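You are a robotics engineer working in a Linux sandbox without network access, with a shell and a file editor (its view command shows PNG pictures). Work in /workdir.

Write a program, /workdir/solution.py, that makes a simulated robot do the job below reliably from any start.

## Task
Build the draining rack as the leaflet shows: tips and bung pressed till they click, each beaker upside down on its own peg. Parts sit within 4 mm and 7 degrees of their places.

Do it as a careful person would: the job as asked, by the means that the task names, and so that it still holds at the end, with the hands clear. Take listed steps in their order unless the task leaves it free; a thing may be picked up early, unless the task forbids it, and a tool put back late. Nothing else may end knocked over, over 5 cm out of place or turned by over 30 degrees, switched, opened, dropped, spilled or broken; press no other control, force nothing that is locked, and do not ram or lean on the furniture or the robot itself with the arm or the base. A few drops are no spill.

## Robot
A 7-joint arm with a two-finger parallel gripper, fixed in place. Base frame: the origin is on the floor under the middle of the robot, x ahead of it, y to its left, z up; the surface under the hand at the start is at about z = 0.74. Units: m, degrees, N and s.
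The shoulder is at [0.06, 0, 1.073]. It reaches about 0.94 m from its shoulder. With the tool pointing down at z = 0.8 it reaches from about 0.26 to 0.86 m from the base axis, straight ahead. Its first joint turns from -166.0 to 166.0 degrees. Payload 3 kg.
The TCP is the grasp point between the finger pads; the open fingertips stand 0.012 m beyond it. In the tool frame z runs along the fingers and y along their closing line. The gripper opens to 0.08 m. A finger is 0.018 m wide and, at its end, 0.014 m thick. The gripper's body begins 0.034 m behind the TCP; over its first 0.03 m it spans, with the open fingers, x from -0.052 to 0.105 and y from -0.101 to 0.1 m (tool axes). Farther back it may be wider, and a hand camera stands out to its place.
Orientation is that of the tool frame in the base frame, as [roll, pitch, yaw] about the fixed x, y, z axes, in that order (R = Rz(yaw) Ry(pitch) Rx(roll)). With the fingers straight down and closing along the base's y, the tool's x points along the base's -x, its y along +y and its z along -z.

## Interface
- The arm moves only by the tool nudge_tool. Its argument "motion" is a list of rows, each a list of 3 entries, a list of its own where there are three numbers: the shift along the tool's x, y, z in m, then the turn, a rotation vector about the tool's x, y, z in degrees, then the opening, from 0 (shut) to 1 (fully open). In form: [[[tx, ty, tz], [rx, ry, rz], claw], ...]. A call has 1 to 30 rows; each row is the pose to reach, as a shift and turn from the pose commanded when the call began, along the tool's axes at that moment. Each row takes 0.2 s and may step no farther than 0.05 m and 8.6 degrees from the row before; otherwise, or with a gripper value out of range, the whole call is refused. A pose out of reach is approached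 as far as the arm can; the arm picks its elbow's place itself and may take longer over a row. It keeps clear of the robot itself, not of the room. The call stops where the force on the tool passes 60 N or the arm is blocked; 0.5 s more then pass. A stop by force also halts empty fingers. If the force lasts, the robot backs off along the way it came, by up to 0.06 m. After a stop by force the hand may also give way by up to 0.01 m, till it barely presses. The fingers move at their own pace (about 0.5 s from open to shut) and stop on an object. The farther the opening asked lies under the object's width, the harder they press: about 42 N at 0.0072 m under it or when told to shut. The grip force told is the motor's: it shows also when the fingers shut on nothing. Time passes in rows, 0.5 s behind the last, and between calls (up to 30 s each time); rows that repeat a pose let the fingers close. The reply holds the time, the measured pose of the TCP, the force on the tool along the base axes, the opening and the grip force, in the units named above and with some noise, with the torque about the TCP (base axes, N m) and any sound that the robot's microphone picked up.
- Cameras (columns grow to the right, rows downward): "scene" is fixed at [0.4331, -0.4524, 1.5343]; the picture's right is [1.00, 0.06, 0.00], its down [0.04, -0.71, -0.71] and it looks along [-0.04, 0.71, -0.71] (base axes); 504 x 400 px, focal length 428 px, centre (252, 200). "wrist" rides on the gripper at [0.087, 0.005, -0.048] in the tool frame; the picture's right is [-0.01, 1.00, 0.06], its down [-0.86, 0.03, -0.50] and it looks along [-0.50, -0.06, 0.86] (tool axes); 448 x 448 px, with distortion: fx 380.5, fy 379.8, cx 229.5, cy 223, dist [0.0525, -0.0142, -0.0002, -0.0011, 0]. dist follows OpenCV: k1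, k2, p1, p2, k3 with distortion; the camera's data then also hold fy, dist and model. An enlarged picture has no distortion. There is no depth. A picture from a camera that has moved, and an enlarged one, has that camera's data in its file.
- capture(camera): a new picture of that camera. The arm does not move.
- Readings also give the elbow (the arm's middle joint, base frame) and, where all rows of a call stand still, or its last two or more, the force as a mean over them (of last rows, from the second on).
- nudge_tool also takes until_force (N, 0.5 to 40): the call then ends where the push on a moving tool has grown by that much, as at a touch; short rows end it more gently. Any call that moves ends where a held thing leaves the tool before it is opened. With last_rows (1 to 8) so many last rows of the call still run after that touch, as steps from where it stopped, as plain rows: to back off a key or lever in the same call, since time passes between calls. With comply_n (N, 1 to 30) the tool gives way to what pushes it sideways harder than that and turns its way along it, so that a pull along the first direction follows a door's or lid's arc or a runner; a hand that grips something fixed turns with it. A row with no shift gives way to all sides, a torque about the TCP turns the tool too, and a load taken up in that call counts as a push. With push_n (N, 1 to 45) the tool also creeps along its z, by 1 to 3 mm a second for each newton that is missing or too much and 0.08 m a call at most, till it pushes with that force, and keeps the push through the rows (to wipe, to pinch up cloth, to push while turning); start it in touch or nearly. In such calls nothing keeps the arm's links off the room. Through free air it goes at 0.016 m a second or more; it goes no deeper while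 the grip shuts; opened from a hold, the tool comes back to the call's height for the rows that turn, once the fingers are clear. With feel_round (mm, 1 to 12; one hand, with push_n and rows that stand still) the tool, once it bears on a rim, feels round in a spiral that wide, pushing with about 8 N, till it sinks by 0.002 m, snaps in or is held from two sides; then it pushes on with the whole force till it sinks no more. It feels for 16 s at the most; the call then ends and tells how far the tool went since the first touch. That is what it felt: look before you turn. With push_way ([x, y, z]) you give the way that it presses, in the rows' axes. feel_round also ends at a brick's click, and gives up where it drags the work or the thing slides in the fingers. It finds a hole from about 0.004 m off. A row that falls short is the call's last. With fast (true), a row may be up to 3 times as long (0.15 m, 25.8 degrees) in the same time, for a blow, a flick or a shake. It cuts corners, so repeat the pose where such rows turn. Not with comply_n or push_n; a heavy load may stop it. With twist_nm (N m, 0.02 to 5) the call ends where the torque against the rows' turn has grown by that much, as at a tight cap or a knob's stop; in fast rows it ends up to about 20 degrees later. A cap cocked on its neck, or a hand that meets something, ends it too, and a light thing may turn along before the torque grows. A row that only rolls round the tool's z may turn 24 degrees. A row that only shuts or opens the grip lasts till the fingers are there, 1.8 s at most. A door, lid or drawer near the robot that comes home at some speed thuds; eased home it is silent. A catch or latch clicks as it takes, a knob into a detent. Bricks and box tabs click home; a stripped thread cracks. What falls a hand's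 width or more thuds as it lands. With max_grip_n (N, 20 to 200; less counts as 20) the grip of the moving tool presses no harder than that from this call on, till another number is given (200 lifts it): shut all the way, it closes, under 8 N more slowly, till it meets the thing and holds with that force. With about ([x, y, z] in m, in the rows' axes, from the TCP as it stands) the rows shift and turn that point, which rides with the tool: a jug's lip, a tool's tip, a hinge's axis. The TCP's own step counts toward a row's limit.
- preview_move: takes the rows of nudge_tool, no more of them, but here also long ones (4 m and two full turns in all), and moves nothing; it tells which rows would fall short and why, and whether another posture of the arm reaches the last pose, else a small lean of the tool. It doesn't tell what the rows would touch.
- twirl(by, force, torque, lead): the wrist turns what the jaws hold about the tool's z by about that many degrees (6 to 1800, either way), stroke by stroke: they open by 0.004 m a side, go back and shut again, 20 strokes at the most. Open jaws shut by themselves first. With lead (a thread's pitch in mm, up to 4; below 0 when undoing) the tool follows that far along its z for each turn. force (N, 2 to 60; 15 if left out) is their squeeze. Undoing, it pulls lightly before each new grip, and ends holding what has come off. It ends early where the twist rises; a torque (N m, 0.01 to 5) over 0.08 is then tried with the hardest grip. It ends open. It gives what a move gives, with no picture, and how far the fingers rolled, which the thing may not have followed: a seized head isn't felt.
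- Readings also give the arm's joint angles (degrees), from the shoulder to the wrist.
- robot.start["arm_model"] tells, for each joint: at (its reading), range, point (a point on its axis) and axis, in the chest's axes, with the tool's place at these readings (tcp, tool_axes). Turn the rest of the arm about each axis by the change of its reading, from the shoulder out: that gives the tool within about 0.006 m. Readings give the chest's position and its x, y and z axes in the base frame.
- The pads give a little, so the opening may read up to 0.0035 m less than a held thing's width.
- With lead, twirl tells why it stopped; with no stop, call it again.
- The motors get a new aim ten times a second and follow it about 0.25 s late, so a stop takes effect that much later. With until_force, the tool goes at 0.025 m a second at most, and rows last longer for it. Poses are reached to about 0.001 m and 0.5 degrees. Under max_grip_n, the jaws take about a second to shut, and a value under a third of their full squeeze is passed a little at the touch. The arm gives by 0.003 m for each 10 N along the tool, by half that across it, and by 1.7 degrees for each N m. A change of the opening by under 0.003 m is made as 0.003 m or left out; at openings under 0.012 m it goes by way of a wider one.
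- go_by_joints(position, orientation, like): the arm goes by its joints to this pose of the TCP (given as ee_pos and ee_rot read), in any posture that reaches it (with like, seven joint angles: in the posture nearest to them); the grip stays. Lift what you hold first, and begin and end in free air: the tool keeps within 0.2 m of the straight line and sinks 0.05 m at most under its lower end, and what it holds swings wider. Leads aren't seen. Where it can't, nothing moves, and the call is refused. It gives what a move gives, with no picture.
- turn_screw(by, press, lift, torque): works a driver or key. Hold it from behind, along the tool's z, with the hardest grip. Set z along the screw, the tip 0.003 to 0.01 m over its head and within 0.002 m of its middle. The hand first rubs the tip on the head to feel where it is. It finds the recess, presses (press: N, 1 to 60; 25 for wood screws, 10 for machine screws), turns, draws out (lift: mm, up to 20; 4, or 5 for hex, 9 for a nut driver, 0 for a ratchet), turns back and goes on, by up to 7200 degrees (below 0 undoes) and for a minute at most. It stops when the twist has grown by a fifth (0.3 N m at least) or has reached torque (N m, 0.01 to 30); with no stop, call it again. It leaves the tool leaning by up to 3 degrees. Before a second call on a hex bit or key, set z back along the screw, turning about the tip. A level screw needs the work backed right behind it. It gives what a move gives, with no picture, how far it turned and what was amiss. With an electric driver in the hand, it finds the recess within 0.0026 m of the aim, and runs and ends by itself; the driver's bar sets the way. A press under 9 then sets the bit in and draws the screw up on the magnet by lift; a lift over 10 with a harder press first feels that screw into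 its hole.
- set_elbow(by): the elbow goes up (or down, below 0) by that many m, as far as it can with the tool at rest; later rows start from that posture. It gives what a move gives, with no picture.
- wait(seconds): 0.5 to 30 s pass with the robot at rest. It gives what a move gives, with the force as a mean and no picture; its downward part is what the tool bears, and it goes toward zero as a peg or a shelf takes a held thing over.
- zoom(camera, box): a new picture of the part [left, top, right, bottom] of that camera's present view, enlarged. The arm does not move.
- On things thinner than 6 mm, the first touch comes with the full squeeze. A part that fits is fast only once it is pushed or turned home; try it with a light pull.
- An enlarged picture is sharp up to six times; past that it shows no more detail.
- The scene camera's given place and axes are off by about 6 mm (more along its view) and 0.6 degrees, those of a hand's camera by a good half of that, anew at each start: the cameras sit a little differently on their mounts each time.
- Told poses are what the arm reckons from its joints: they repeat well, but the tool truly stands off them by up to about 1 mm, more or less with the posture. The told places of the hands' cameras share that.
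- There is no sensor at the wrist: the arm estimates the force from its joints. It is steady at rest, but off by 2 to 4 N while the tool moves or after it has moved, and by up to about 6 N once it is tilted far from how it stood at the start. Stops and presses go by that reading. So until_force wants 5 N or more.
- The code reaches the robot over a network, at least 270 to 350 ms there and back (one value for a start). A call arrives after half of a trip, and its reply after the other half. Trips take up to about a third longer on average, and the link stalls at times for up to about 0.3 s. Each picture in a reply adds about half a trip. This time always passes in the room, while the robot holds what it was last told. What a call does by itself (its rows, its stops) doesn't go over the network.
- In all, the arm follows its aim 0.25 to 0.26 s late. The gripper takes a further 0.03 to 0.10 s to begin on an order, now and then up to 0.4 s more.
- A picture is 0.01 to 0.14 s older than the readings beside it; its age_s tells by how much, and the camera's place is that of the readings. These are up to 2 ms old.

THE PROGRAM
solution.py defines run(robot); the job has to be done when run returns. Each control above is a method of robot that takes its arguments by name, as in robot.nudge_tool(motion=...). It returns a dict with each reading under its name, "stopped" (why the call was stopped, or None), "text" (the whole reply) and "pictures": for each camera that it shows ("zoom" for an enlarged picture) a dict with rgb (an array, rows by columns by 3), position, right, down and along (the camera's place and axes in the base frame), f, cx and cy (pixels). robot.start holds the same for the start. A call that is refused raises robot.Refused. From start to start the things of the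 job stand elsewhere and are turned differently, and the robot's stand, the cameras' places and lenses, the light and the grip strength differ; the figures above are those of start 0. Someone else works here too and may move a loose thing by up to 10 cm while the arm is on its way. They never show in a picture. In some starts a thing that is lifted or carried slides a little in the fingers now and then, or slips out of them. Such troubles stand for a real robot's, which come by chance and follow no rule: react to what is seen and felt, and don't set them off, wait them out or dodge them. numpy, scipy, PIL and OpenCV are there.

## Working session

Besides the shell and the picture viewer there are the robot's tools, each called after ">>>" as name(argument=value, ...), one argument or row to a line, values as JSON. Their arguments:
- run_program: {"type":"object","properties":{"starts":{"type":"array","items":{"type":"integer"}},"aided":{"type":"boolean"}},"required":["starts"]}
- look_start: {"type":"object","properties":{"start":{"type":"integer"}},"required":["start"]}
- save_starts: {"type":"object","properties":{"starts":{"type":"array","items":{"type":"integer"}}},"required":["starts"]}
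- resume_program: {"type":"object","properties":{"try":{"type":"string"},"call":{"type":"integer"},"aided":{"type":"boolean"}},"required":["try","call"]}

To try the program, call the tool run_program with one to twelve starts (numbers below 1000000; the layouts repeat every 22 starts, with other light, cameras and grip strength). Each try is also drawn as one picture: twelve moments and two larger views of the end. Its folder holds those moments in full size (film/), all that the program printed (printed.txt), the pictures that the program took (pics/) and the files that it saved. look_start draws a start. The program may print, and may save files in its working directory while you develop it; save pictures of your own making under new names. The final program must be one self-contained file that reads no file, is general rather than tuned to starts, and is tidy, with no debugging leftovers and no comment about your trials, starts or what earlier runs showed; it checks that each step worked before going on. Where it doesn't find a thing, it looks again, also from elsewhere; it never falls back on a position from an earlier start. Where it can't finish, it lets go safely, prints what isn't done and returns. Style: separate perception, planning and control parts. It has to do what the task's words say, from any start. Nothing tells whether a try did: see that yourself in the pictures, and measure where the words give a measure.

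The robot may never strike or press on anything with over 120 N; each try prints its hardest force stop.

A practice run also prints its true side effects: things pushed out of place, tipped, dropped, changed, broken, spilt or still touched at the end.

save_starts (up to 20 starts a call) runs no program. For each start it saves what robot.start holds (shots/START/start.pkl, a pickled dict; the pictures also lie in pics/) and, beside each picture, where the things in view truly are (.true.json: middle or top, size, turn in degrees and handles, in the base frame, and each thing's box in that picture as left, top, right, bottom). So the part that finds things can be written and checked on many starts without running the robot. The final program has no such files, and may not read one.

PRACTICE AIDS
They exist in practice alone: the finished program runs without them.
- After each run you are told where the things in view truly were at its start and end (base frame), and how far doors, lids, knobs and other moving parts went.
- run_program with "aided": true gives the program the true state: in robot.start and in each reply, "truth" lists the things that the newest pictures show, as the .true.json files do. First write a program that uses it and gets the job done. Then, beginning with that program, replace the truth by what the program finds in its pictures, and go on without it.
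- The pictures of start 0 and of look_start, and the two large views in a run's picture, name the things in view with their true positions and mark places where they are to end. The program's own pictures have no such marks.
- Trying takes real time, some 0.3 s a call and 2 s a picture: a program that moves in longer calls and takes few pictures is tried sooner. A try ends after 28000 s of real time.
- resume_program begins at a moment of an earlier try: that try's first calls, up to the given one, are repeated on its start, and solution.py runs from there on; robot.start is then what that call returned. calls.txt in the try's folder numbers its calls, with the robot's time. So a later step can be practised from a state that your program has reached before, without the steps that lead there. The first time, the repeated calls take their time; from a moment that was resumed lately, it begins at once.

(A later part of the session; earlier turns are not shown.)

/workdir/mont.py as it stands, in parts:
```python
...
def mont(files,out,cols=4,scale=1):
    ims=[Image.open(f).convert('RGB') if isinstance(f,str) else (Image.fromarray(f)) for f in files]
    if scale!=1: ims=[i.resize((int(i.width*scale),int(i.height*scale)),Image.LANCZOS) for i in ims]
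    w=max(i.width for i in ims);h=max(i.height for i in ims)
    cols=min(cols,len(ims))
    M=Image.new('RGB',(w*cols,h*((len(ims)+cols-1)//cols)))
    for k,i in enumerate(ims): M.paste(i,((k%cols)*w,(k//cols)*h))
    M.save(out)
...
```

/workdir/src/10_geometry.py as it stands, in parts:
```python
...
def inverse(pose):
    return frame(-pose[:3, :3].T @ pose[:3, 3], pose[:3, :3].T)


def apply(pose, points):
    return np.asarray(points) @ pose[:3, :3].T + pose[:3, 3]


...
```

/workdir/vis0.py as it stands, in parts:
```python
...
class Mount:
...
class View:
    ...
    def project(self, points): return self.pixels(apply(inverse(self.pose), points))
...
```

```bash
cd /workdir && cat kin0.py && cat meas2.py && cat solution.py | head -200 && cat mont.py
```

```text
DOWN = np.diag([-1.0, 1.0, -1.0])
def tool_rotation(yaw, pitch=0.0): return turn(Z * yaw) @ DOWN @ turn(Y * pitch)
class Kinematics:
    def __init__(self, start):
        model = start["arm_model"]
        chest = frame(start["chest position"], np.array(start["chest axes"]).T)
        self.rest, self.limits = np.array(model["at"]), np.array(model["range"])
        self.points = apply(chest, model["point"])
        self.axes = unit(np.array(model["axis"]) @ chest[:3, :3].T)
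        self.tool = chest @ frame(model["tcp"], Rotation.from_matrix(np.array(model["tool_axes"]).T).as_matrix())
        self.shoulder = self.points[0]
    def forward(self, joints):
        pose, lines = np.eye(4), []
        for point, axis, angle in zip(self.points, self.axes, joints - self.rest):
            lines.append((apply(pose, point), pose[:3, :3] @ axis))
            rotation = turn(axis * angle)
            pose = pose @ frame(point - rotation @ point, rotation)
        return pose @ self.tool, np.array(lines)
    def solve(self, pose, margin=6.0):
        bearing = heading(pose[:3, 3] - self.shoulder)
        roll = wrapped(bearing + 90 - heading(pose[:3, 1]) + 45) - 45
        joints = np.array([bearing, 20, 0, 100, 0, 60, roll])
        for _ in range(30):
            tool, lines = self.forward(joints)
            error = np.r_[pose[:3, 3] - tool[:3, 3], 0.2 * cv2.Rodrigues(pose[:3, :3] @ tool[:3, :3].T)[0].ravel()]
            if np.linalg.norm(error) < 1e-4:
                joints[6] = wrapped(joints[6] + 45) - 45
                inside = np.all(joints > self.limits[:, 0] + margin) and np.all(joints < self.limits[:, 1] - margin)
                return joints if inside and joints[3] > 40 and joints[5] > 12 else None
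            slopes = np.c_[np.cross(lines[:, 1], tool[:3, 3] - lines[:, 0]), 0.2 * lines[:, 1]].T
            slopes[:, 2] = 0
            step = np.degrees(slopes.T @ np.linalg.solve(slopes @ slopes.T + 1e-5 * np.eye(6), error))
            joints = joints + step * min(1, 25 / np.abs(step).max())
        return None
from shapes0 import *
import pickle
from mont import mont
np.set_printoptions(precision=2,suppress=True,linewidth=160)
PO=pickle.load(open('po.pkl','rb'))
def fil(r,z,f,sharp=0): return [(r,z-f,0),(r-.29*f,z-.29*f,sharp),(r-f+.01,z,0)]
def filb(r,z,f): return [(r-f+.01,z,0),(r-.29*f,z+.29*f,0),(r,z+f,0)]
M=dict(
 dish=(lambda p:[Piece([(0,0,0),(1.5,0,0),(3,p['c'],0),(3,p['h'],1),(3-p['w'],p['h2'],1),(3-p['w'],3,0),(0,3,0)],core=(p['a']-3,p['b']-3),facets=2)],dict(a=42,b=28,c=1.5,h=23.7,h2=23.6,w=2.5)),
 grate=(lambda p:[Piece([(0,0,0)]+filb(1,0,1)+fil(1,p['t'],1,1)+[(0,p['t'],0)],core=(p['a']-1,p['b']-1),facets=1),Piece([(2.5,5,0)]+fil(2.5,p['h'],2.5)+[(0,p['h'],0)],core=(p['ha']-2.5,p['hb']-2.5),facets=2)]+[Piece([(p['sw'],p['st'],1),(0,p['st'],0)],core=(0,p['sl']),at=(sg*(p['x0']+k*p['dx']),0,0),facets=2) for sg in (1,-1) for k in range(3)],dict(a=37.5,b=23.5,t=6,h=36,ha=6,hb=13,sw=1.8,st=6.5,sl=15,x0=12,dx=9)),
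 hoop=(lambda p:[Piece([(0,p['lo'],0)]+filb(2.5,p['lo'],2.5)+fil(2.5,p['h'],2.5)+[(0,p['h'],0)],core=(p['a']-2.5,p['b']-2.5),facets=2)]+[Piece([(p['r'],16,0),(p['r'],76,0)],at=(0,y*p['y'],0)) for y in (-1,1)]+[Piece([(p['r'],-19,0),(p['r'],19,0)],at=(0,0,p['zc']),rotation=turn(X*90))],dict(lo=79,h=92,a=6,b=15,r=3.1,y=28,zc=85)),
 insert=(lambda p:[Piece([(0,0,0),(22,0,0),(p['R'],p['c'],0),(p['R'],p['t'],1),(p['r'],p['t'],0),(p['r'],p['k'],0),(p['K']-2,p['k'],0),(p['K'],p['k']+2,0),(p['K'],p['h']-2,0),(p['K2'],p['h'],0),(0,p['h'],0)],facets=8)],dict(R=23.8,c=2,t=7,r=4,k=86,K=8,K2=6,h=103)),
 peg=(lambda p:[Piece([(0,0,0),(3,0,0),(p['r0'],1.5,0),(p['r0'],p['c0'],0),(p['R'],p['c0'],0),(p['R'],p['c1'],0),(p['r'],21,0),(p['r'],p['k'],1),(p['n'],p['k'],0),(p['n'],p['h']-1.5,0),(p['n2'],p['h'],1),(0,p['h'],0)])],dict(r0=4.3,c0=15,c1=18,R=9.5,r=6.8,k=90,n=4.5,n2=3.3,h=99)),
 pot=(lambda p:[Piece([(0,0,0),(26,0,0),(p['R'],p['c'],0),(p['R'],p['h'],1),(p['r'],p['h2'],1),(p['r'],3,0),(0,3,0)],facets=10)],dict(R=28,c=2,h=79.6,h2=79.5,r=25.5)),
 beaker=(lambda p:[Piece([(p['R'],p['z'],1)]+fil(p['r'],p['h'],2,1)+[(0,p['h'],0)],facets=10)],dict(R=28,z=0,r=23,h=68)),
 tip=(lambda p:[Piece([(0,0,0),(p['R'],p['z'],0)]+fil(p['R'],p['h'],1,1)+[(0,p['h'],0)])],dict(R=10,z=0,h=14)),
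 bung=(lambda p:[Piece([(0,0,0),(3.5,0,0),(p['r'],1.5,0),(p['r'],p['k'],0),(p['R']-1.5,p['k'],0),(p['R'],p['k']+1.5,0),(p['R'],p['h']-p['c'],0),(p['R2'],p['h'],1),(0,p['h'],0)])],dict(r=4.8,k=8,R=10.5,R2=9.3,h=24,c=1.5)))
def pfit(f,p0,data,z0=None):
    keys=list(p0);x0=np.array([p0[k] for k in keys]+[0,0,0,0]*len(data),float);x=x0.copy();n=len(keys)
    sig=np.array([1.5]*n+[2,2,1,1 if 'zc' in p0 else .001]*len(data))
    E=lambda x:np.vstack([p.edges() for p in f(dict(zip(keys,x)))])
    po=lambda x,k:data[k][0]@frame(np.r_[x[n+4*k:n+4*k+2],0]*MM,turn([0,x[n+4*k+3],x[n+4*k+2]]))
    for reach in (2,2,1.5,1.5,1,1,.7,.7,.5,.5):
        S=Shape(f(dict(zip(keys,x))),0.7);e=E(x);ln=np.linalg.norm(e[:,3:6]-e[:,:3],axis=1);mk_=np.arange(.35*MM,ln.sum(),.7*MM);ix=np.searchsorted(np.cumsum(ln),mk_);sh=((np.cumsum(ln)[ix]-mk_)/ln[ix])[:,None]
        pts=lambda x:(lambda e:e[ix,3:6]*(1-sh)+e[ix,:3]*sh)(E(x))
        PP=[pts(x+d*.01) for d in np.eye(len(x))]
        from scipy.spatial import cKDTree
        tr=cKDTree(S.points);A=np.diag(1/sig**2);b=-(x-x0)/sig**2;qs=[]
        for k,(P,vs) in enumerate(data):
          for v in vs:
            p,px,nr,scl=outline(S,v,inverse(v.pose)@po(x,k));i=tr.query(p)[1]
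            J=np.stack([((v.project(apply(po(x+d*.01,k),q[i]))-px)*nr).sum(1)*100 for d,q in zip(np.eye(len(x)),PP)],1)
            pl,cl,st=v.edge_peaks(px,nr,reach*scl.max()*1.5);w=cl*np.exp(-.5*(pl/np.maximum(reach*.5*scl,.8)[:,None])**2);u=w*st
            aim=(u*pl).sum(1)/(u.sum(1)+1e-12);w=w.max(1);qs.append(w);w=w*.2
            A+=J.T@(w[:,None]*J);b+=J.T@(w*aim)
        x=x+np.linalg.solve(A,b)
    print({k:round(float(v),2) for k,v in zip(keys,x)},x[n:],'q %.2f'%np.concatenate(qs).mean())
    return Shape(f(dict(zip(keys,x))),1),po(x,0)
if __name__=='__main__':
  for n,(f,p0) in M.items():
    P,vs=PO[n];P=P.copy();P[2,3]=0.7457+(0.004 if n not in('tip','bung') else 0)
    print(n,end=' ');pfit(f,p0,[(P,vs)])
  L=pickle.load(open('runs/004_start4/log.pkl','rb'))['log'];m=vs[0].mount
  VZ=[View(e['pic'],m) for e in L if e['tag']=='basez']
  B=frame([0.535,0.122,0.746],turn(Z*-87))@frame(np.array([-.48,.23,-.41])*MM,turn(Z*.02))@sc(1.0332)
  def bp(p):
    P=[socket((x,p['py']),p['pR'],p['ph'],p['pr'],p['pc']) for x in np.array([-1.5,-.5,.5,1.5])*p['pp']]
    P+=[socket((p['hx']+x*p['hp'],p['hy']+y*p['hs']),p['hR'],p['hh'],p['hr'],p['hc']) for x in (-1,0,1) for y in (1,-1)]
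    P+=[socket((p['rx'],p['ry']),p['rR'],p['rh'],p['rr'],p['rc'],facets=10),socket((p['fx'],p['fy']),p['fw'],p['fh'],.1,p['fc'],core=(p['fa'],p['fb']),facets=1),socket((p['bx'],p['by']),p['bR'],p['bh'],p['br'],p['bc'])]
    P+=[Piece([(p['lw'],p['lz'],1),(0,p['lz'],0)],core=(149.5,0),at=(0,p['l%d'%i],0),facets=1) for i in range(5)]
    return P
  pfit(bp,dict(py=46,pR=9.8,ph=32,pr=4.8,pc=1.5,pp=78,hx=-105,hp=37,hy=-44,hs=28,hR=7.8,hh=30,hr=3.6,hc=2,rx=-12,ry=-44,rR=33.2,rh=30,rr=29,rc=2.2,fx=78,fy=-44,fw=4.1,fh=24,fc=2,fa=43,fb=29,bx=143,by=-44,bR=10.3,bh=25,br=5.3,bc=1.5,lw=.95,lz=16.3,l0=-80.1,l1=-4.5,l2=2.7,l3=9.9,l4=74.7),[(B,VZ)])
"""Builds the draining rack in the order of the leaflet.

Perception fits surface models of the parts to the edges in wrist-camera pictures. Planning picks
a grasp that is clear of everything both where a part stands and where it has to go. Control
moves the arm and seats parts by feel. The job at the end ties them together and checks each step.
"""
import itertools
from dataclasses import dataclass, field, replace

import cv2
import numpy as np
from scipy.spatial.transform import Rotation

# ======================================================================================
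# Geometry
# ======================================================================================

MM = 1e-3
X, Y, Z = np.eye(3)


def turn(vector):
    """Rotation matrix of a rotation vector in degrees."""
    return cv2.Rodrigues(np.radians(np.asarray(vector, float)))[0]


def turn_vector(rotation):
    return Rotation.from_matrix(rotation).as_rotvec(degrees=True)


def frame(position=(0, 0, 0), rotation=np.eye(3)):
    pose = np.eye(4)
    pose[:3, :3], pose[:3, 3] = rotation, position
    return pose


def inverse(pose):
    return frame(-pose[:3, :3].T @ pose[:3, 3], pose[:3, :3].T)


def apply(pose, points):
    return np.asarray(points) @ pose[:3, :3].T + pose[:3, 3]


def shifted(pose, offset):
    return frame(offset) @ pose


def turned(pose, vector, pivot=None):
    """The pose turned by a rotation vector about a pivot, by default its own origin."""
    pivot = pose[:3, 3] if pivot is None else pivot
    return frame(pivot, turn(vector)) @ frame(-pivot) @ pose


def unit(vectors):
    return vectors / np.maximum(np.linalg.norm(vectors, axis=-1, keepdims=True), 1e-12)


def heading(vector):
    return np.degrees(np.arctan2(vector[1], vector[0]))


def toward(angle):
    return np.array([np.cos(np.radians(angle)), np.sin(np.radians(angle)), 0.0])


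def wrapped(angle, period=360.0):
    return (angle + period / 2) % period - period / 2


def angle_between(a, b):
    return np.degrees(np.arccos(np.clip(unit(a) @ unit(b), -1, 1)))


def gap(a, b):
    """Distance of two points as seen from above."""
    return float(np.hypot(a[0] - b[0], a[1] - b[1]))


class Piece:
    """A profile of (radius, height, shows as an edge), in mm, swept round a point or a rectangle."""

    def __init__(self, profile, core=(0, 0), at=(0, 0, 0), rotation=np.eye(3), facets=6):
        profile = np.array(profile, float)
        angles = np.concatenate([np.linspace(q, q + 1, facets + 1) for q in range(4)]) * np.pi / 2
        corners = np.repeat([(1, 1), (-1, 1), (-1, -1), (1, -1)], facets + 1, axis=0) * core
        rims = corners + profile[:, None, :1] * np.c_[np.cos(angles), np.sin(angles)]
        rims[profile[:, 0] == 0] = 0
        grid = np.dstack([rims, np.repeat(profile[:, 1:2], len(angles), axis=1)])
        middles = (angles + np.append(angles[1:], 2 * np.pi)) / 2
        outward, upward = np.diff(profile[:, :2], axis=0).T[:, :, None]
        normals = np.dstack([upward * np.cos(middles), upward * np.sin(middles), -outward + 0 * middles])
        self.grid = (grid @ rotation.T + at) * MM
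        self.normals = unit(normals) @ rotation.T
        self.sharp = profile[:, 2] > 0

    def faces(self):
        here, beside = self.grid, np.roll(self.grid, -1, axis=1)
        quads = np.stack([here[:-1], beside[:-1], beside[1:], here[1:]], axis=2).reshape(-1, 4, 3)
        real = np.linalg.norm(np.cross(quads[:, 2] - quads[:, 0], quads[:, 3] - quads[:, 1]), axis=1) > 1e-9
        return quads[real], self.normals.reshape(-1, 3)[real]

    def edges(self):
        """Rows of start, end, the normals of both neighbouring faces, and whether the edge is sharp."""
        padded = np.concatenate([self.normals[:1], self.normals, self.normals[-1:]])
        sharp = np.broadcast_to(self.sharp[:, None], self.grid.shape[:2])
        around = np.dstack([self.grid, np.roll(self.grid, -1, axis=1), padded[:-1], padded[1:], sharp])
        along = np.dstack([self.grid[:-1], self.grid[1:], np.roll(self.normals, 1, axis=1), self.normals,
                           0 * sharp[1:]])
        return np.vstack([around.reshape(-1, 13), along.reshape(-1, 13)])


class Shape:
    """The surface of a rigid thing, with sample points on all lines that can show as edges."""

    def __init__(self, pieces, spacing=1.5):
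        self.quads, self.normals = (np.concatenate(part) for part in zip(*(p.faces() for p in pieces)))
        edges = np.vstack([p.edges() for p in pieces])
        spans = edges[:, 3:6] - edges[:, :3]
        lengths = np.linalg.norm(spans, axis=1)
        marks = np.arange(spacing * MM / 2, lengths.sum(), spacing * MM)
        index = np.searchsorted(np.cumsum(lengths), marks)
        share = (np.cumsum(lengths)[index] - marks) / lengths[index]
        self.points = edges[index, 3:6] - share[:, None] * spans[index]
        self.tangents = unit(spans[index])
        self.sides = edges[index, 6:12].reshape(-1, 2, 3)
        self.sharp = edges[index, 12] > 0
        self.low, self.high = self.quads.min(axis=(0, 1)), self.quads.max(axis=(0, 1))

    def hides(self, eye, points):
        """Which of the points this surface hides from the eye, all in the shape's own frame."""
        corners, rays = self.quads - eye, points - eye
        heights = np.einsum("ij,ij->i", corners[:, 0], self.normals)
        front = heights < 0
        fences = unit(np.cross(np.roll(corners[front], -1, axis=1), corners[front]))
        inside = np.ones((len(points), front.sum()), bool)
        for side in range(4):
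            inside &= rays @ fences[:, side].T >= -1e-9
        ray, quad = np.nonzero(inside)
        behind = np.einsum("ij,ij->i", rays[ray], self.normals[front][quad]) - heights[front][quad]
        hidden = np.zeros(len(points), bool)
        hidden[ray[behind < -0.15 * MM]] = True
        return hidden

    def outline(self, eye):
        """Points and tangents of the edges seen from the eye."""
        facing = np.einsum("ij,ikj->ik", eye - self.points, self.sides) > 0
        index = np.flatnonzero((facing[:, 0] != facing[:, 1]) | (self.sharp & facing[:, 0]))
        index = index[~self.hides(eye, self.points[index])]
        return self.points[index], self.tangents[index]

    def surface(self, count):
        """Points spread evenly over the surface, with their normals."""
        random = np.random.default_rng(0)
        triangles = np.concatenate([self.quads[:, [0, 1, 2]], self.quads[:, [0, 2, 3]]])
        areas = np.linalg.norm(np.cross(*(triangles[:, k] - triangles[:, 0] for k in (1, 2))), axis=1)
        index = np.searchsorted(np.cumsum(areas), (np.arange(count) + 0.5) / count * areas.sum())
        points = np.einsum("ij,ijk->ik", random.dirichlet(np.ones(3), count), triangles[index])
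        return points, np.tile(self.normals, (2, 1))[index]


DOWN = np.diag([-1.0, 1.0, -1.0])
def tool_rotation(yaw, pitch=0.0): return turn(Z * yaw) @ DOWN @ turn(Y * pitch)
class Kinematics:
    def __init__(self, start):
        model = start["arm_model"]
        chest = frame(start["chest position"], np.array(start["chest axes"]).T)
        self.rest, self.limits = np.array(model["at"]), np.array(model["range"])
        self.points = apply(chest, model["point"])
        self.axes = unit(np.array(model["axis"]) @ chest[:3, :3].T)
        self.tool = chest @ frame(model["tcp"], Rotation.from_matrix(np.array(model["tool_axes"]).T).as_matrix())
        self.shoulder = self.points[0]
    def forward(self, joints):
        pose, lines = np.eye(4), []
        for point, axis, angle in zip(self.points, self.axes, joints - self.rest):
            lines.append((apply(pose, point), pose[:3, :3] @ axis))
            rotation = turn(axis * angle)
            pose = pose @ frame(point - rotation @ point, rotation)
        return pose @ self.tool, np.array(lines)
    def solve(self, pose, margin=6.0):
        bearing = heading(pose[:3, 3] - self.shoulder)
        roll = wrapped(bearing + 90 - heading(pose[:3, 1]) + 45) - 45
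        joints = np.array([bearing, 20, 0, 100, 0, 60, roll])
        for _ in range(30):
            tool, lines = self.forward(joints)
            error = np.r_[pose[:3, 3] - tool[:3, 3], 0.2 * cv2.Rodrigues(pose[:3, :3] @ tool[:3, :3].T)[0].ravel()]
            if np.linalg.norm(error) < 1e-4:
                joints[6] = wrapped(joints[6] + 45) - 45
                inside = np.all(joints > self.limits[:, 0] + margin) and np.all(joints < self.limits[:, 1] - margin)
                return joints if inside and joints[3] > 40 and joints[5] > 12 else None
            slopes = np.c_[np.cross(lines[:, 1], tool[:3, 3] - lines[:, 0]), 0.2 * lines[:, 1]].T
            slopes[:, 2] = 0
            step = np.degrees(slopes.T @ np.linalg.solve(slopes @ slopes.T + 1e-5 * np.eye(6), error))
            joints = joints + step * min(1, 25 / np.abs(step).max())
        return None
import pickle,time
def run(robot):
    K=Kinematics(robot.start); log=[]
    pose=lambda r:frame(r['ee_pos'],Rotation.from_euler('xyz',r['ee_rot'],degrees=True).as_matrix())
    c=robot.start['pictures']['wrist']
import sys
from PIL import Image
def mont(files,out,cols=4,scale=1):
    ims=[Image.open(f).convert('RGB') if isinstance(f,str) else (Image.fromarray(f)) for f in files]
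    if scale!=1: ims=[i.resize((int(i.width*scale),int(i.height*scale)),Image.LANCZOS) for i in ims]
    w=max(i.width for i in ims);h=max(i.height for i in ims)
    cols=min(cols,len(ims))
    M=Image.new('RGB',(w*cols,h*((len(ims)+cols-1)//cols)))
    for k,i in enumerate(ims): M.paste(i,((k%cols)*w,(k//cols)*h))
    M.save(out)
if __name__=='__main__':
    mont(sys.argv[4:],sys.argv[1],int(sys.argv[2]),float(sys.argv[3]))
```

```bash
cd /workdir && sed -n 196,260p solution.py && cat leaf0.py leaf1.py col0.py && cat shots/0/pics/*scene*.true.json | head -c 2500
```

```text
import pickle,time
def run(robot):
    K=Kinematics(robot.start); log=[]
    pose=lambda r:frame(r['ee_pos'],Rotation.from_euler('xyz',r['ee_rot'],degrees=True).as_matrix())
    c=robot.start['pictures']['wrist']
    cam=inverse(pose(robot.start))@frame(c['position'],np.array([c['right'],c['down'],c['along']]).T)
    st={'r':robot.start}
    def fly(P):
        q=K.solve(P)
        if q is None: print('no ik',P[:3,3]); return False
        t=time.time()
        try: r=robot.go_by_joints(position=list(P[:3,3]),orientation=list(Rotation.from_matrix(P[:3,:3]).as_euler('xyz',degrees=True)),like=list(q))
        except robot.Refused as e: print('refused',e); return False
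        log.append(dict(tag='fly',rt=time.time()-t,t=r['time_s'],q=q,qq=r['joint angles'],err=(pose(r)-P)[:3,3]*1000,text=r['text']))
        st['r']=r; st['cmd']=P
        return True
    def look(t,d,yaw,tilt):
        R=tool_rotation(yaw,np.degrees(np.arctan2(-cam[0,2],cam[2,2]))-tilt)
        return fly(frame(t-R@(cam[:3,3]+d*cam[:3,2]),R))
    def shot(tag,box=None):
        p=robot.capture(camera='wrist')['pictures']['wrist'] if box is None else robot.zoom(camera='wrist',box=box)['pictures']['zoom']
        log.append(dict(tag=tag,pic=dict(p),tool=pose(st['r']),w=st['r']['grip_width']))
    b=np.array([t['centre'] for t in robot.start['truth'] if t['name']=='rack base'][0])
    az=heading(b-K.shoulder)
    at=lambda a,r:np.r_[(K.shoulder+toward(a)*r)[:2],0.74]
    robot.nudge_tool(motion=[[[0,0,0],[0,0,0],0.05]])
    for a in (-5,25,55):
        if look(at(a,0.54),0.48,a,15): shot('find')
    for yaw,tilt,d in [(0,3,.42),(-85,35,.25),(0,48,.3),(85,35,.25),(170,25,.3),(90,5,.23)]:
        if look(b,d,az+yaw,tilt): shot('cal'); shot('calz',[112,112,336,336])
    shot('fing',[124,248,324,448])
    for a in np.arange(-54,55,18):
        if look(at(az+a,0.46),0.42,az+a,15): shot('sur')
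    for a in np.arange(49,-50,-14):
        if look(at(az+a,0.74),0.46,az+a,30): shot('sur')
    look(b,.35,az,30)
    cmd=st['cmd'];rng=np.random.default_rng(0)
    for k in range(6):
        d=rng.normal(size=3)*(0.01 if k<4 else 0);r=robot.nudge_tool(motion=[[list(d),[0,0,0],0.05]]);cmd=cmd@frame(d)
        log.append(dict(tag='nudge',err=np.r_[(pose(r)-cmd)[:3,3]*1000,turn_vector(cmd[:3,:3].T@pose(r)[:3,:3])]))
    pickle.dump(dict(log=log,start=dict(robot.start)),open('log.pkl','wb'))
from shapes0 import *
import pickle,json
from mont import mont
from scipy.optimize import minimize
np.set_printoptions(precision=3,suppress=True,linewidth=160)
c=json.load(open('runs/002_start4/pics/001_zoom.json'));C=np.array([c['right'],c['down'],c['along']]).T;o=np.array(c['position'])
ray=lambda u,v:C@[(u-c['cx'])/c['f'],(v-c['cy'])/c['f'],1]
hit=lambda d,p,n:o+d*((p-o)@n)/(d@n)
bl=hit(ray(231,404),Z*.748,Z);br=hit(ray(431,215),Z*.748,Z);e=unit(br-bl);tl=hit(ray(77,164),bl,e);tr=hit(ray(333,15),br,e)
print(bl,br,tl,tr,np.linalg.norm(br-bl),np.linalg.norm(tl-bl),np.linalg.norm(tr-br),angle_between(tl-bl,Z),angle_between(tr-br,Z))
cal=pickle.load(open('cals.pkl','rb'));ims=[]
for d in ('runs/007_start3','runs/007_start14'):
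    m=Mount();m.fix,B=cal[d];L=pickle.load(open(d+'/log.pkl','rb'))['log'];V=[View(e['pic'],m) for e in L if e['tag']=='sur']
    az=heading(B[:3,3]-[.06,0,0]);F=frame(B[:3,3],turn(Z*(az-90)))
    xx,yy=np.meshgrid(np.arange(-620,620,.65),np.arange(330,-330,-.65));P=apply(F,np.stack([xx,yy,xx*0+8],-1)*MM)
    im=np.zeros(xx.shape+(3,),np.uint8);best=np.full(xx.shape,1e9)
    for v in V:
        uv=v.project(P);dd=np.linalg.norm((P-v.pose[:3,3])[...,:2],axis=2)+1e10*~v.shows(uv)+1e10*((uv[...,1]>300)&(abs(uv[...,0]-224)<130));k=dd<best
        im[k]=cv2.remap(v.rgb,uv.astype('f'),None,cv2.INTER_CUBIC)[k];best[k]=dd[k]
    for x in range(-600,601,100):
        for y in range(-300,301,100): cv2.circle(im,(int((x+620)/.65),int((330-y)/.65)),2,(255,0,0))
    ims.append(im);print(np.linalg.norm(B[:3,0]))
mont(ims,'pics/a.png',1,0.9)
from shapes0 import *
import pickle,json
from mont import mont
np.set_printoptions(precision=2,suppress=True,linewidth=160)
cal=pickle.load(open('cals.pkl','rb'));ims=[]
S=Shape([Piece([(.1,0,1),(0,0,0)],core=(210,148.5),at=(0,148.5,0),facets=1)],3)
for d,a,b in (('runs/007_start3',(592,126),(1165,229)),('runs/007_start14',(437,1035-914),(1021,1052-914))):
    m=Mount();m.fix,B=cal[d];L=pickle.load(open(d+'/log.pkl','rb'))['log'];V=[View(e['pic'],m) for e in L if e['tag'] in('sur','cal','find')]
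    az=heading(B[:3,3]-[.06,0,0]);F=frame(B[:3,3],turn(Z*(az-90)))
    a,b=[apply(F,np.array([p[0]/.9*.65-620,330-p[1]/.9*.65,0])*MM) for p in (a,b)]
    po=lambda x:frame((a+b)/2+x[:3]*MM,turn(Z*(heading(b-a)+x[3]))@turn(X*(60+x[4])))@np.diag([1+x[5]/100,1+x[6]/100,1,1])
    x,q=fit(S,V,lambda x,v:inverse(v.pose)@po(x),[5,5,3,2,2,1,1],(10,6,3,2));print(x,q)
    xx,yy=np.meshgrid(np.arange(-220,220,.5),np.arange(310,-10,-.5));P=apply(po(x),np.stack([xx,yy,xx*0],-1)*MM)
    st=[]
    for v in V:
        uv=v.project(P);ok=v.shows(uv)&~((uv[...,1]>300)&(abs(uv[...,0]-224)<130));r=cv2.remap(v.rgb,uv.astype('f'),None,cv2.INTER_CUBIC).astype('f');r[~ok]=np.nan
        if ok.any(): st.append(r)
    im=np.nan_to_num(np.nanmedian(st,0)).astype(np.uint8)
    for x in range(-200,201,20):
        for y in range(0,101,20): cv2.circle(im,(int((x+220)*2),int((310-y)*2)),1,(255,0,255))
    ims.append(im)
mont(ims,'pics/a.png',2,1)
from shapes0 import *
import pickle,collections
cal=pickle.load(open('cals.pkl','rb'));R=collections.defaultdict(list)
def ch(rgb):
    l=np.log(np.array(rgb,float)+8);return np.stack([l.mean(-1),(l[...,0]-l[...,1])*.707,((l[...,0]+l[...,1])/2-l[...,2])*.816],-1)
for d in cal:
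    m=Mount();m.fix,B=cal[d];D=pickle.load(open(d+'/log.pkl','rb'));V=[View(e['pic'],m) for e in D['log'] if e['tag']=='sur']
    N=np.array([np.median(ch(v.rgb[:320:4,::4]).reshape(-1,3),0) for v in V]);n=np.median(N,0);print(d[-7:],n.round(2),N.std(0).round(2),'grain %.4f'%np.mean([v.grain for v in V]),end=' | ')
    for t in D['start']['truth']:
        p=np.array(t['centre']);p[2]=t['foot_top_z'][1]-(.02 if 'dish' in t['name'] or 'peg' in t['name'] else .008)
        if 'hoop' in t['name']: continue
        cs=[]
        for v,nn in zip(V,N):
            uv=v.project(p)
            if v.shows(uv) and (uv[1]<330 or abs(uv[0]-224)>110):
                u,w=uv.round().astype(int);c=ch(v.rgb[w-1:w+2,u-1:u+2].mean((0,1)))-[nn[0],n[1],n[2]];R[t['name']].append([c[0],np.hypot(c[1],c[2]),np.degrees(np.arctan2(c[2],c[1]))%360]);cs.append(R[t['name']][-1])
        if cs and ('beaker' in t['name'] or 'insert' in t['name']): print(t['name'][:3],int(np.median(cs,0)[2]),end=' ')
    print()
for k,v in R.items(): print('%-14s'%k,*[np.percentile(np.array(v)[:,i],[0,4,50,96,100]).round(2 if i<2 else 0) for i in range(3)])
{"time_s": 0.0, "things": [{"name": "rack base", "centre": [0.451, 0.34, 0.756], "size": [0.319, 0.179, 0.032], "yaw": -46.0, "tilt": 0, "foot_top_z": [0.74, 0.772], "box": [216, 153, 348, 253]}, {"name": "plate hoop", "centre": [0.579, 0.137, 0.789], "size": [0.012, 0.063, 0.092], "yaw": -70.0, "tilt": 5, "foot_top_z": [0.743, 0.836], "box": [321, 235, 351, 266]}, {"name": "plate hoop", "centre": [0.596, 0.09, 0.789], "size": [0.012, 0.063, 0.092], "yaw": -70.0, "tilt": 5, "foot_top_z": [0.743, 0.836], "box": [330, 253, 361, 285]}, {"name": "plate hoop", "centre": [0.612, 0.044, 0.789], "size": [0.012, 0.063, 0.092], "yaw": -70.0, "tilt": 5, "foot_top_z": [0.743, 0.836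], "box": [340, 272, 372, 304]}, {"name": "cup peg", "centre": [0.679, 0.146, 0.793], "size": [0.019, 0.019, 0.099], "yaw": -126.0, "tilt": 0, "foot_top_z": [0.744, 0.842], "box": [375, 234, 389, 265]}, {"name": "blue beaker", "centre": [0.376, 0.806, 0.774], "size": [0.056, 0.056, 0.068], "yaw": -2.0, "tilt": 0, "foot_top_z": [0.74, 0.807], "box": [252, 80, 269, 106]}, {"name": "cup peg", "centre": [0.665, 0.085, 0.793], "size": [0.019, 0.019, 0.099], "yaw": -163.0, "tilt": 0, "foot_top_z": [0.744, 0.842], "box": [372, 257, 387, 287]}, {"name": "yellow beaker", "centre": [0.231, 0.596, 0.778], "size": [0.056, 0.056, 0.068], "yaw": -15.0, "tilt": 0, "foot_top_z": [0.744, 0.811], "box": [200, 113, 218, 141]}, {"name": "cup peg", "centre": [0.685, 0.055, 0.793], "size": [0.019, 0.019, 0.099], "yaw": -160.0, "tilt": 0, "foot_top_z": [0.744, 0.842], "box": [383, 270, 399, 300]}, {"name": "red beaker", "centre": [0.36, 0.656, 0.778], "size": [0.056, 0.056, 0.068], "yaw": -171.0, "tilt": 0, "foot_top_z": [0.744, 0.811], "box": [245, 104, 262, 131]}, {"name": "cup peg", "centre": [0.709, -0.033, 0.793], "size": [0.019, 0.019, 0.099], "yaw": 72.0, "tilt": 0, "foot_top_z": [0.744, 0.842], "box": [402, 311, 421, 340]}, {"name": "green beaker", "centre": [0.245, 0.68, 0.778], "size": [0.056, 0.056, 0.068], "yaw": 10.0, "tilt": 0, "foot_top_z": [0.744, 0.811], "box": [208, 98, 226, 125]}, {"name": "chopstick pot", "centre": [0.319, 0.591, 0.783], "size": [0.056, 0.056, 0.08], "yaw": 91.0, "tilt": 0, "foot_top_z": [0.744, 0.823], "box": [227, 111, 247, 143]}, {"name": "pot insert", "centre": [0.636, -0.053, 0.795], "size": [0.047, 0.047, 0.103], "yaw": -141.0, "tilt": 0, "foot_top_z": [0.744, 0.846], "box": [357, 315, 385, 356]}, {"name": "sponge dish", "centre": [0.506, 0.022, 0.756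], "size": [0.084, 0.
```

View /workdir/start0/pics/000_scene.png

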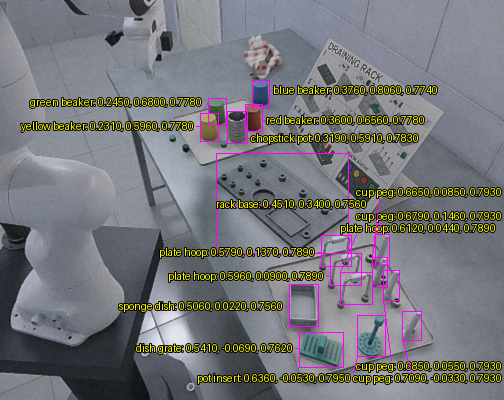

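```bash
cd /workdir && cat > /tmp/v.py <<'E'
import pickle,sys
sys.path.insert(0,'/workdir')
from mont import mont
L=pickle.load(open(sys.argv[1]+'/log.pkl','rb'))['log']
print([e['tag'] for e in L])
mont([e['pic']['rgb'] for e in L if e['tag'] in sys.argv[2].split(',')],'/workdir/pics/a.png',int(sys.argv[3]),float(sys.argv[4]))
E
python3 /tmp/v.py runs/007_start3 sur,find 5 0.85
```

```text
['fly', 'find', 'fly', 'find', 'fly', 'find', 'fly', 'cal', 'calz', 'fly', 'cal', 'calz', 'fly', 'cal', 'calz', 'fly', 'cal', 'calz', 'fly', 'cal', 'calz', 'fing', 'fly', 'sur', 'fly', 'sur', 'fly', 'sur', 'fly', 'sur', 'fly', 'sur', 'fly', 'sur', 'fly', 'sur', 'fly', 'sur', 'fly', 'sur', 'fly', 'sur', 'fly', 'sur', 'fly', 'sur', 'fly', 'sur', 'fly', 'sur', 'fly', 'sur', 'fly', 'nudge', 'nudge', 'nudge', 'nudge', 'nudge', 'nudge']
```

View /workdir/pics/a.png

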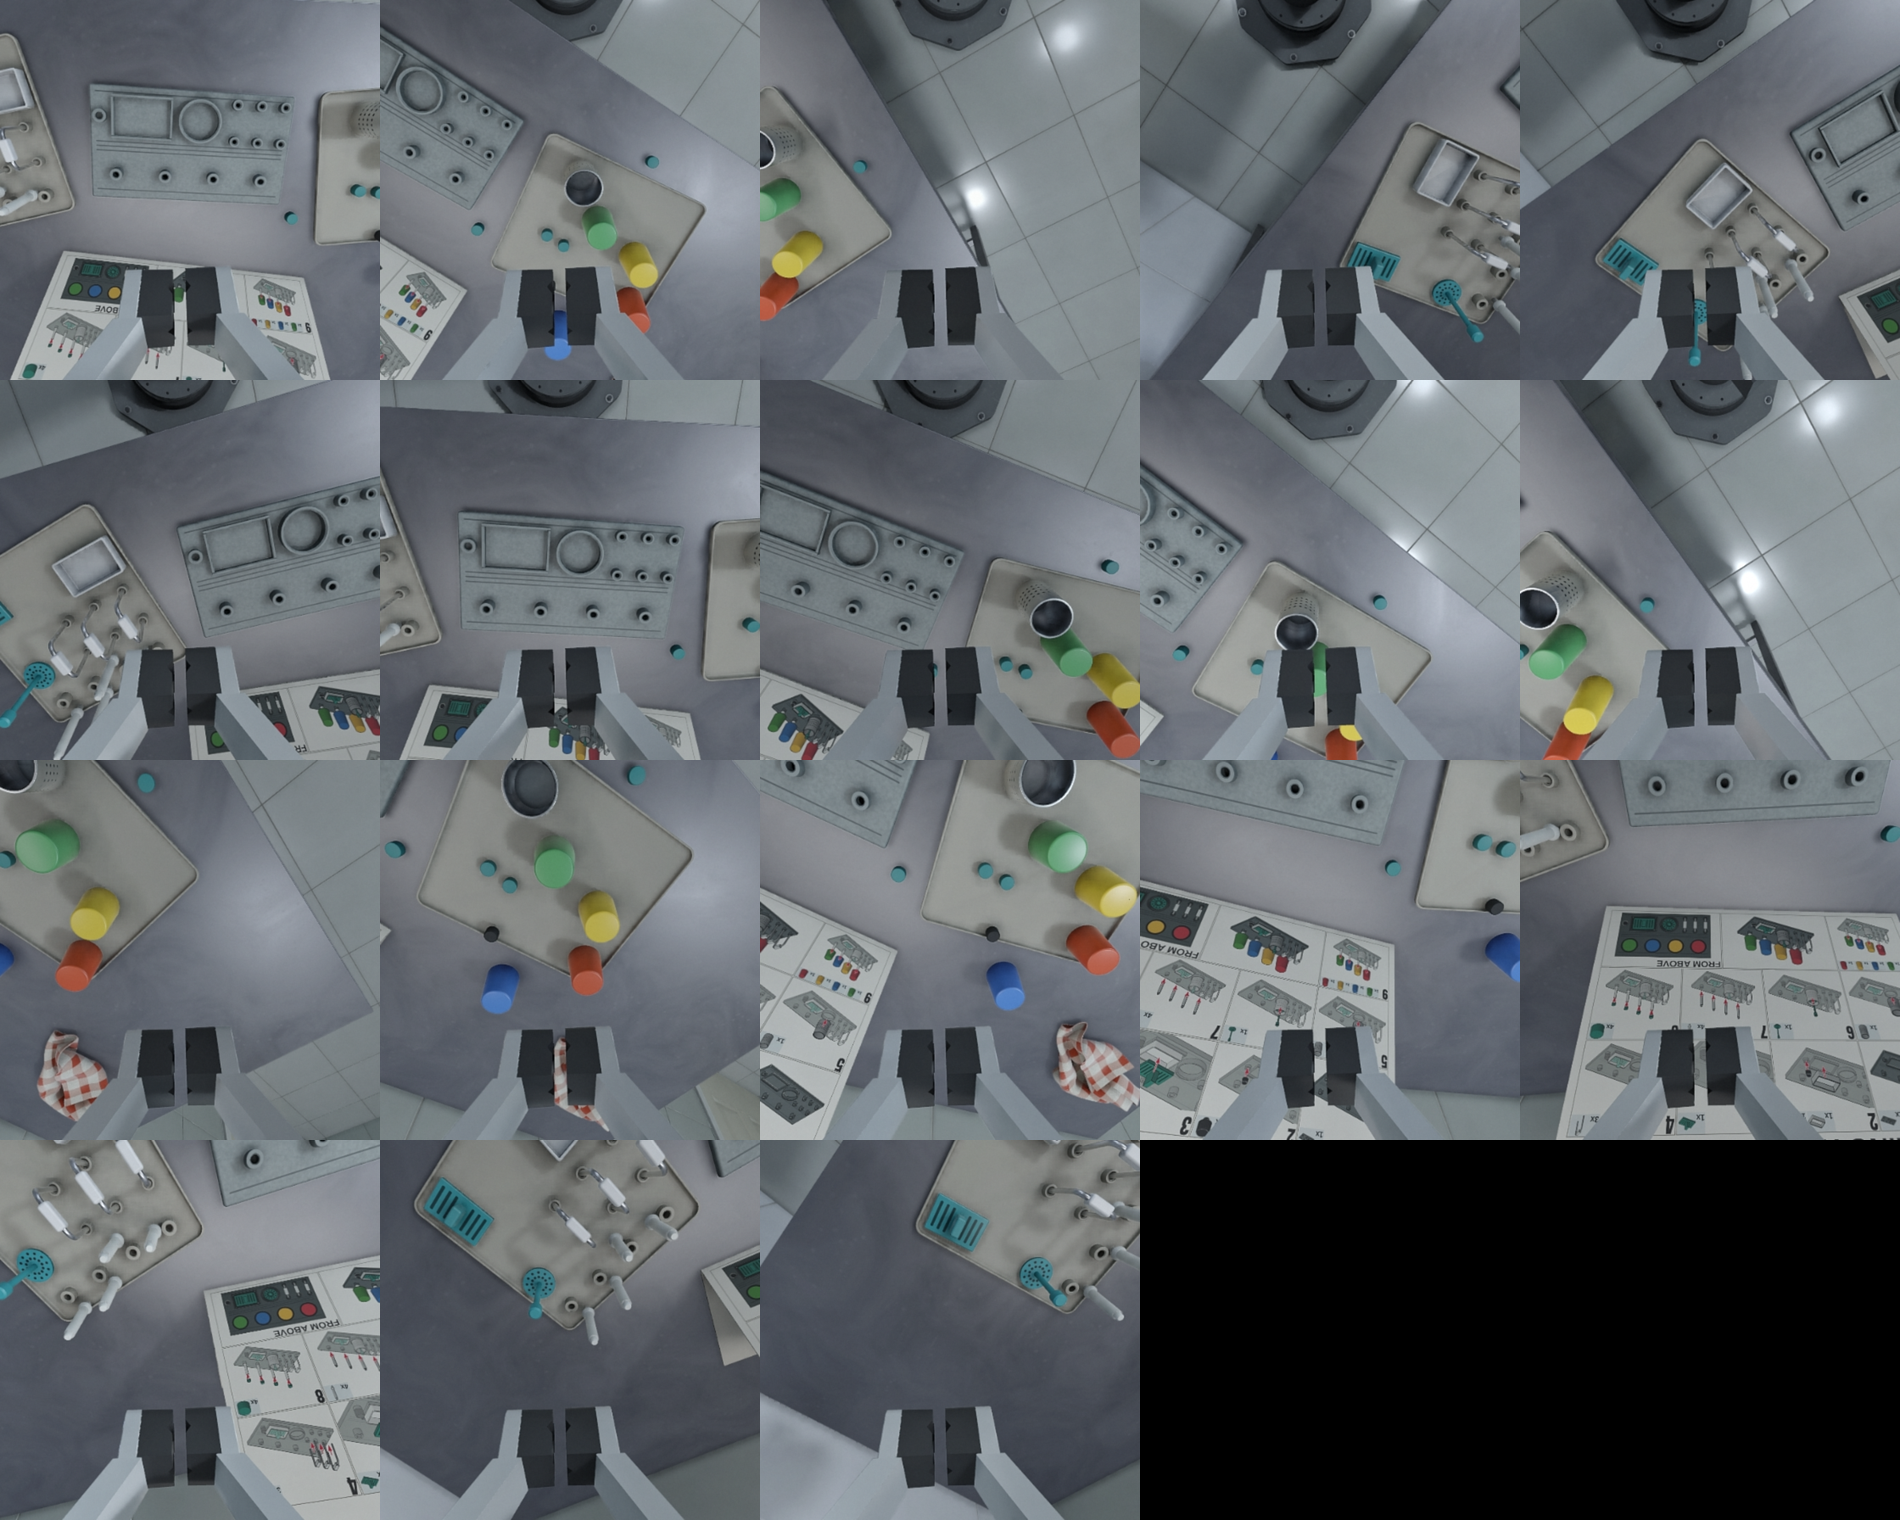

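```bash
cd /workdir && rm po.pkl && cat > /tmp/v2.py <<'E'
import pickle,sys,glob
sys.path.insert(0,'/workdir')
from vis0 import *
from mont import mont
ims=[]
for d in sorted(glob.glob('runs/00[67]*')):
    L=pickle.load(open(d+'/log.pkl','rb'))['log']
    e=[e for e in L if e['tag']=='sur'][-3]
    v=View(e['pic'],Mount());c=inverse(e['tool'])@v.told
    print(d,c[:3,3].round(3),c[:3,2].round(2),round(v.f),v.centre.round(),v.project(apply(e['tool'],[0,0,0.012])).round(), e['w'])
    ims.append(v.rgb)
mont(ims,'/workdir/pics/a.png',5,0.85)
E
python3 /tmp/v2.py
```

```text
runs/006_start0 [ 0.087  0.007 -0.048] [-0.5  -0.06  0.86] 380 [229. 222.] [220. 401.] 0.004
runs/006_start13 [ 0.092  0.002 -0.049] [-0.62 -0.06  0.78] 331 [224. 228.] [229. 338.] 0.0039
runs/007_start1 [ 0.092  0.007 -0.049] [-0.51  0.05  0.86] 352 [222. 210.] [166. 375.] 0.0038
runs/007_start10 [ 0.09   0.004 -0.053] [-0.63 -0.04  0.78] 396 [222. 219.] [223. 326.] 0.004
runs/007_start11 [ 0.092  0.003 -0.053] [-0.55 -0.06  0.83] 389 [214. 212.] [229. 364.] 0.004
runs/007_start12 [ 0.085  0.001 -0.051] [-0.54 -0.04  0.84] 362 [210. 228.] [223. 366.] 0.0042
runs/007_start14 [ 0.092  0.008 -0.05 ] [-0.59  0.02  0.8 ] 360 [233. 230.] [186. 354.] 0.004
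runs/007_start2 [ 0.094  0.007 -0.054] [-0.62  0.01  0.78] 399 [219. 226.] [188. 346.] 0.0041
runs/007_start3 [ 0.089  0.002 -0.053] [-0.58  0.02  0.81] 336 [224. 220.] [215. 329.] 0.004
runs/007_start5 [ 0.088  0.002 -0.049] [-0.57  0.01  0.82] 384 [236. 230.] [215. 371.] 0.004
runs/007_start6 [ 0.086  0.004 -0.05 ] [-0.62 -0.    0.78] 417 [233. 223.] [230. 343.] 0.004
runs/007_start7 [ 0.09  -0.003 -0.052] [-0.59  0.06  0.81] 342 [218. 212.] [202. 325.] 0.0041
runs/007_start8 [ 0.084  0.004 -0.049] [-0.56 -0.06  0.83] 366 [218. 224.] [232. 353.] 0.0039
runs/007_start9 [ 0.091  0.004 -0.052] [-0.56 -0.04  0.83] 331 [217. 223.] [218. 346.] 0.0039
```

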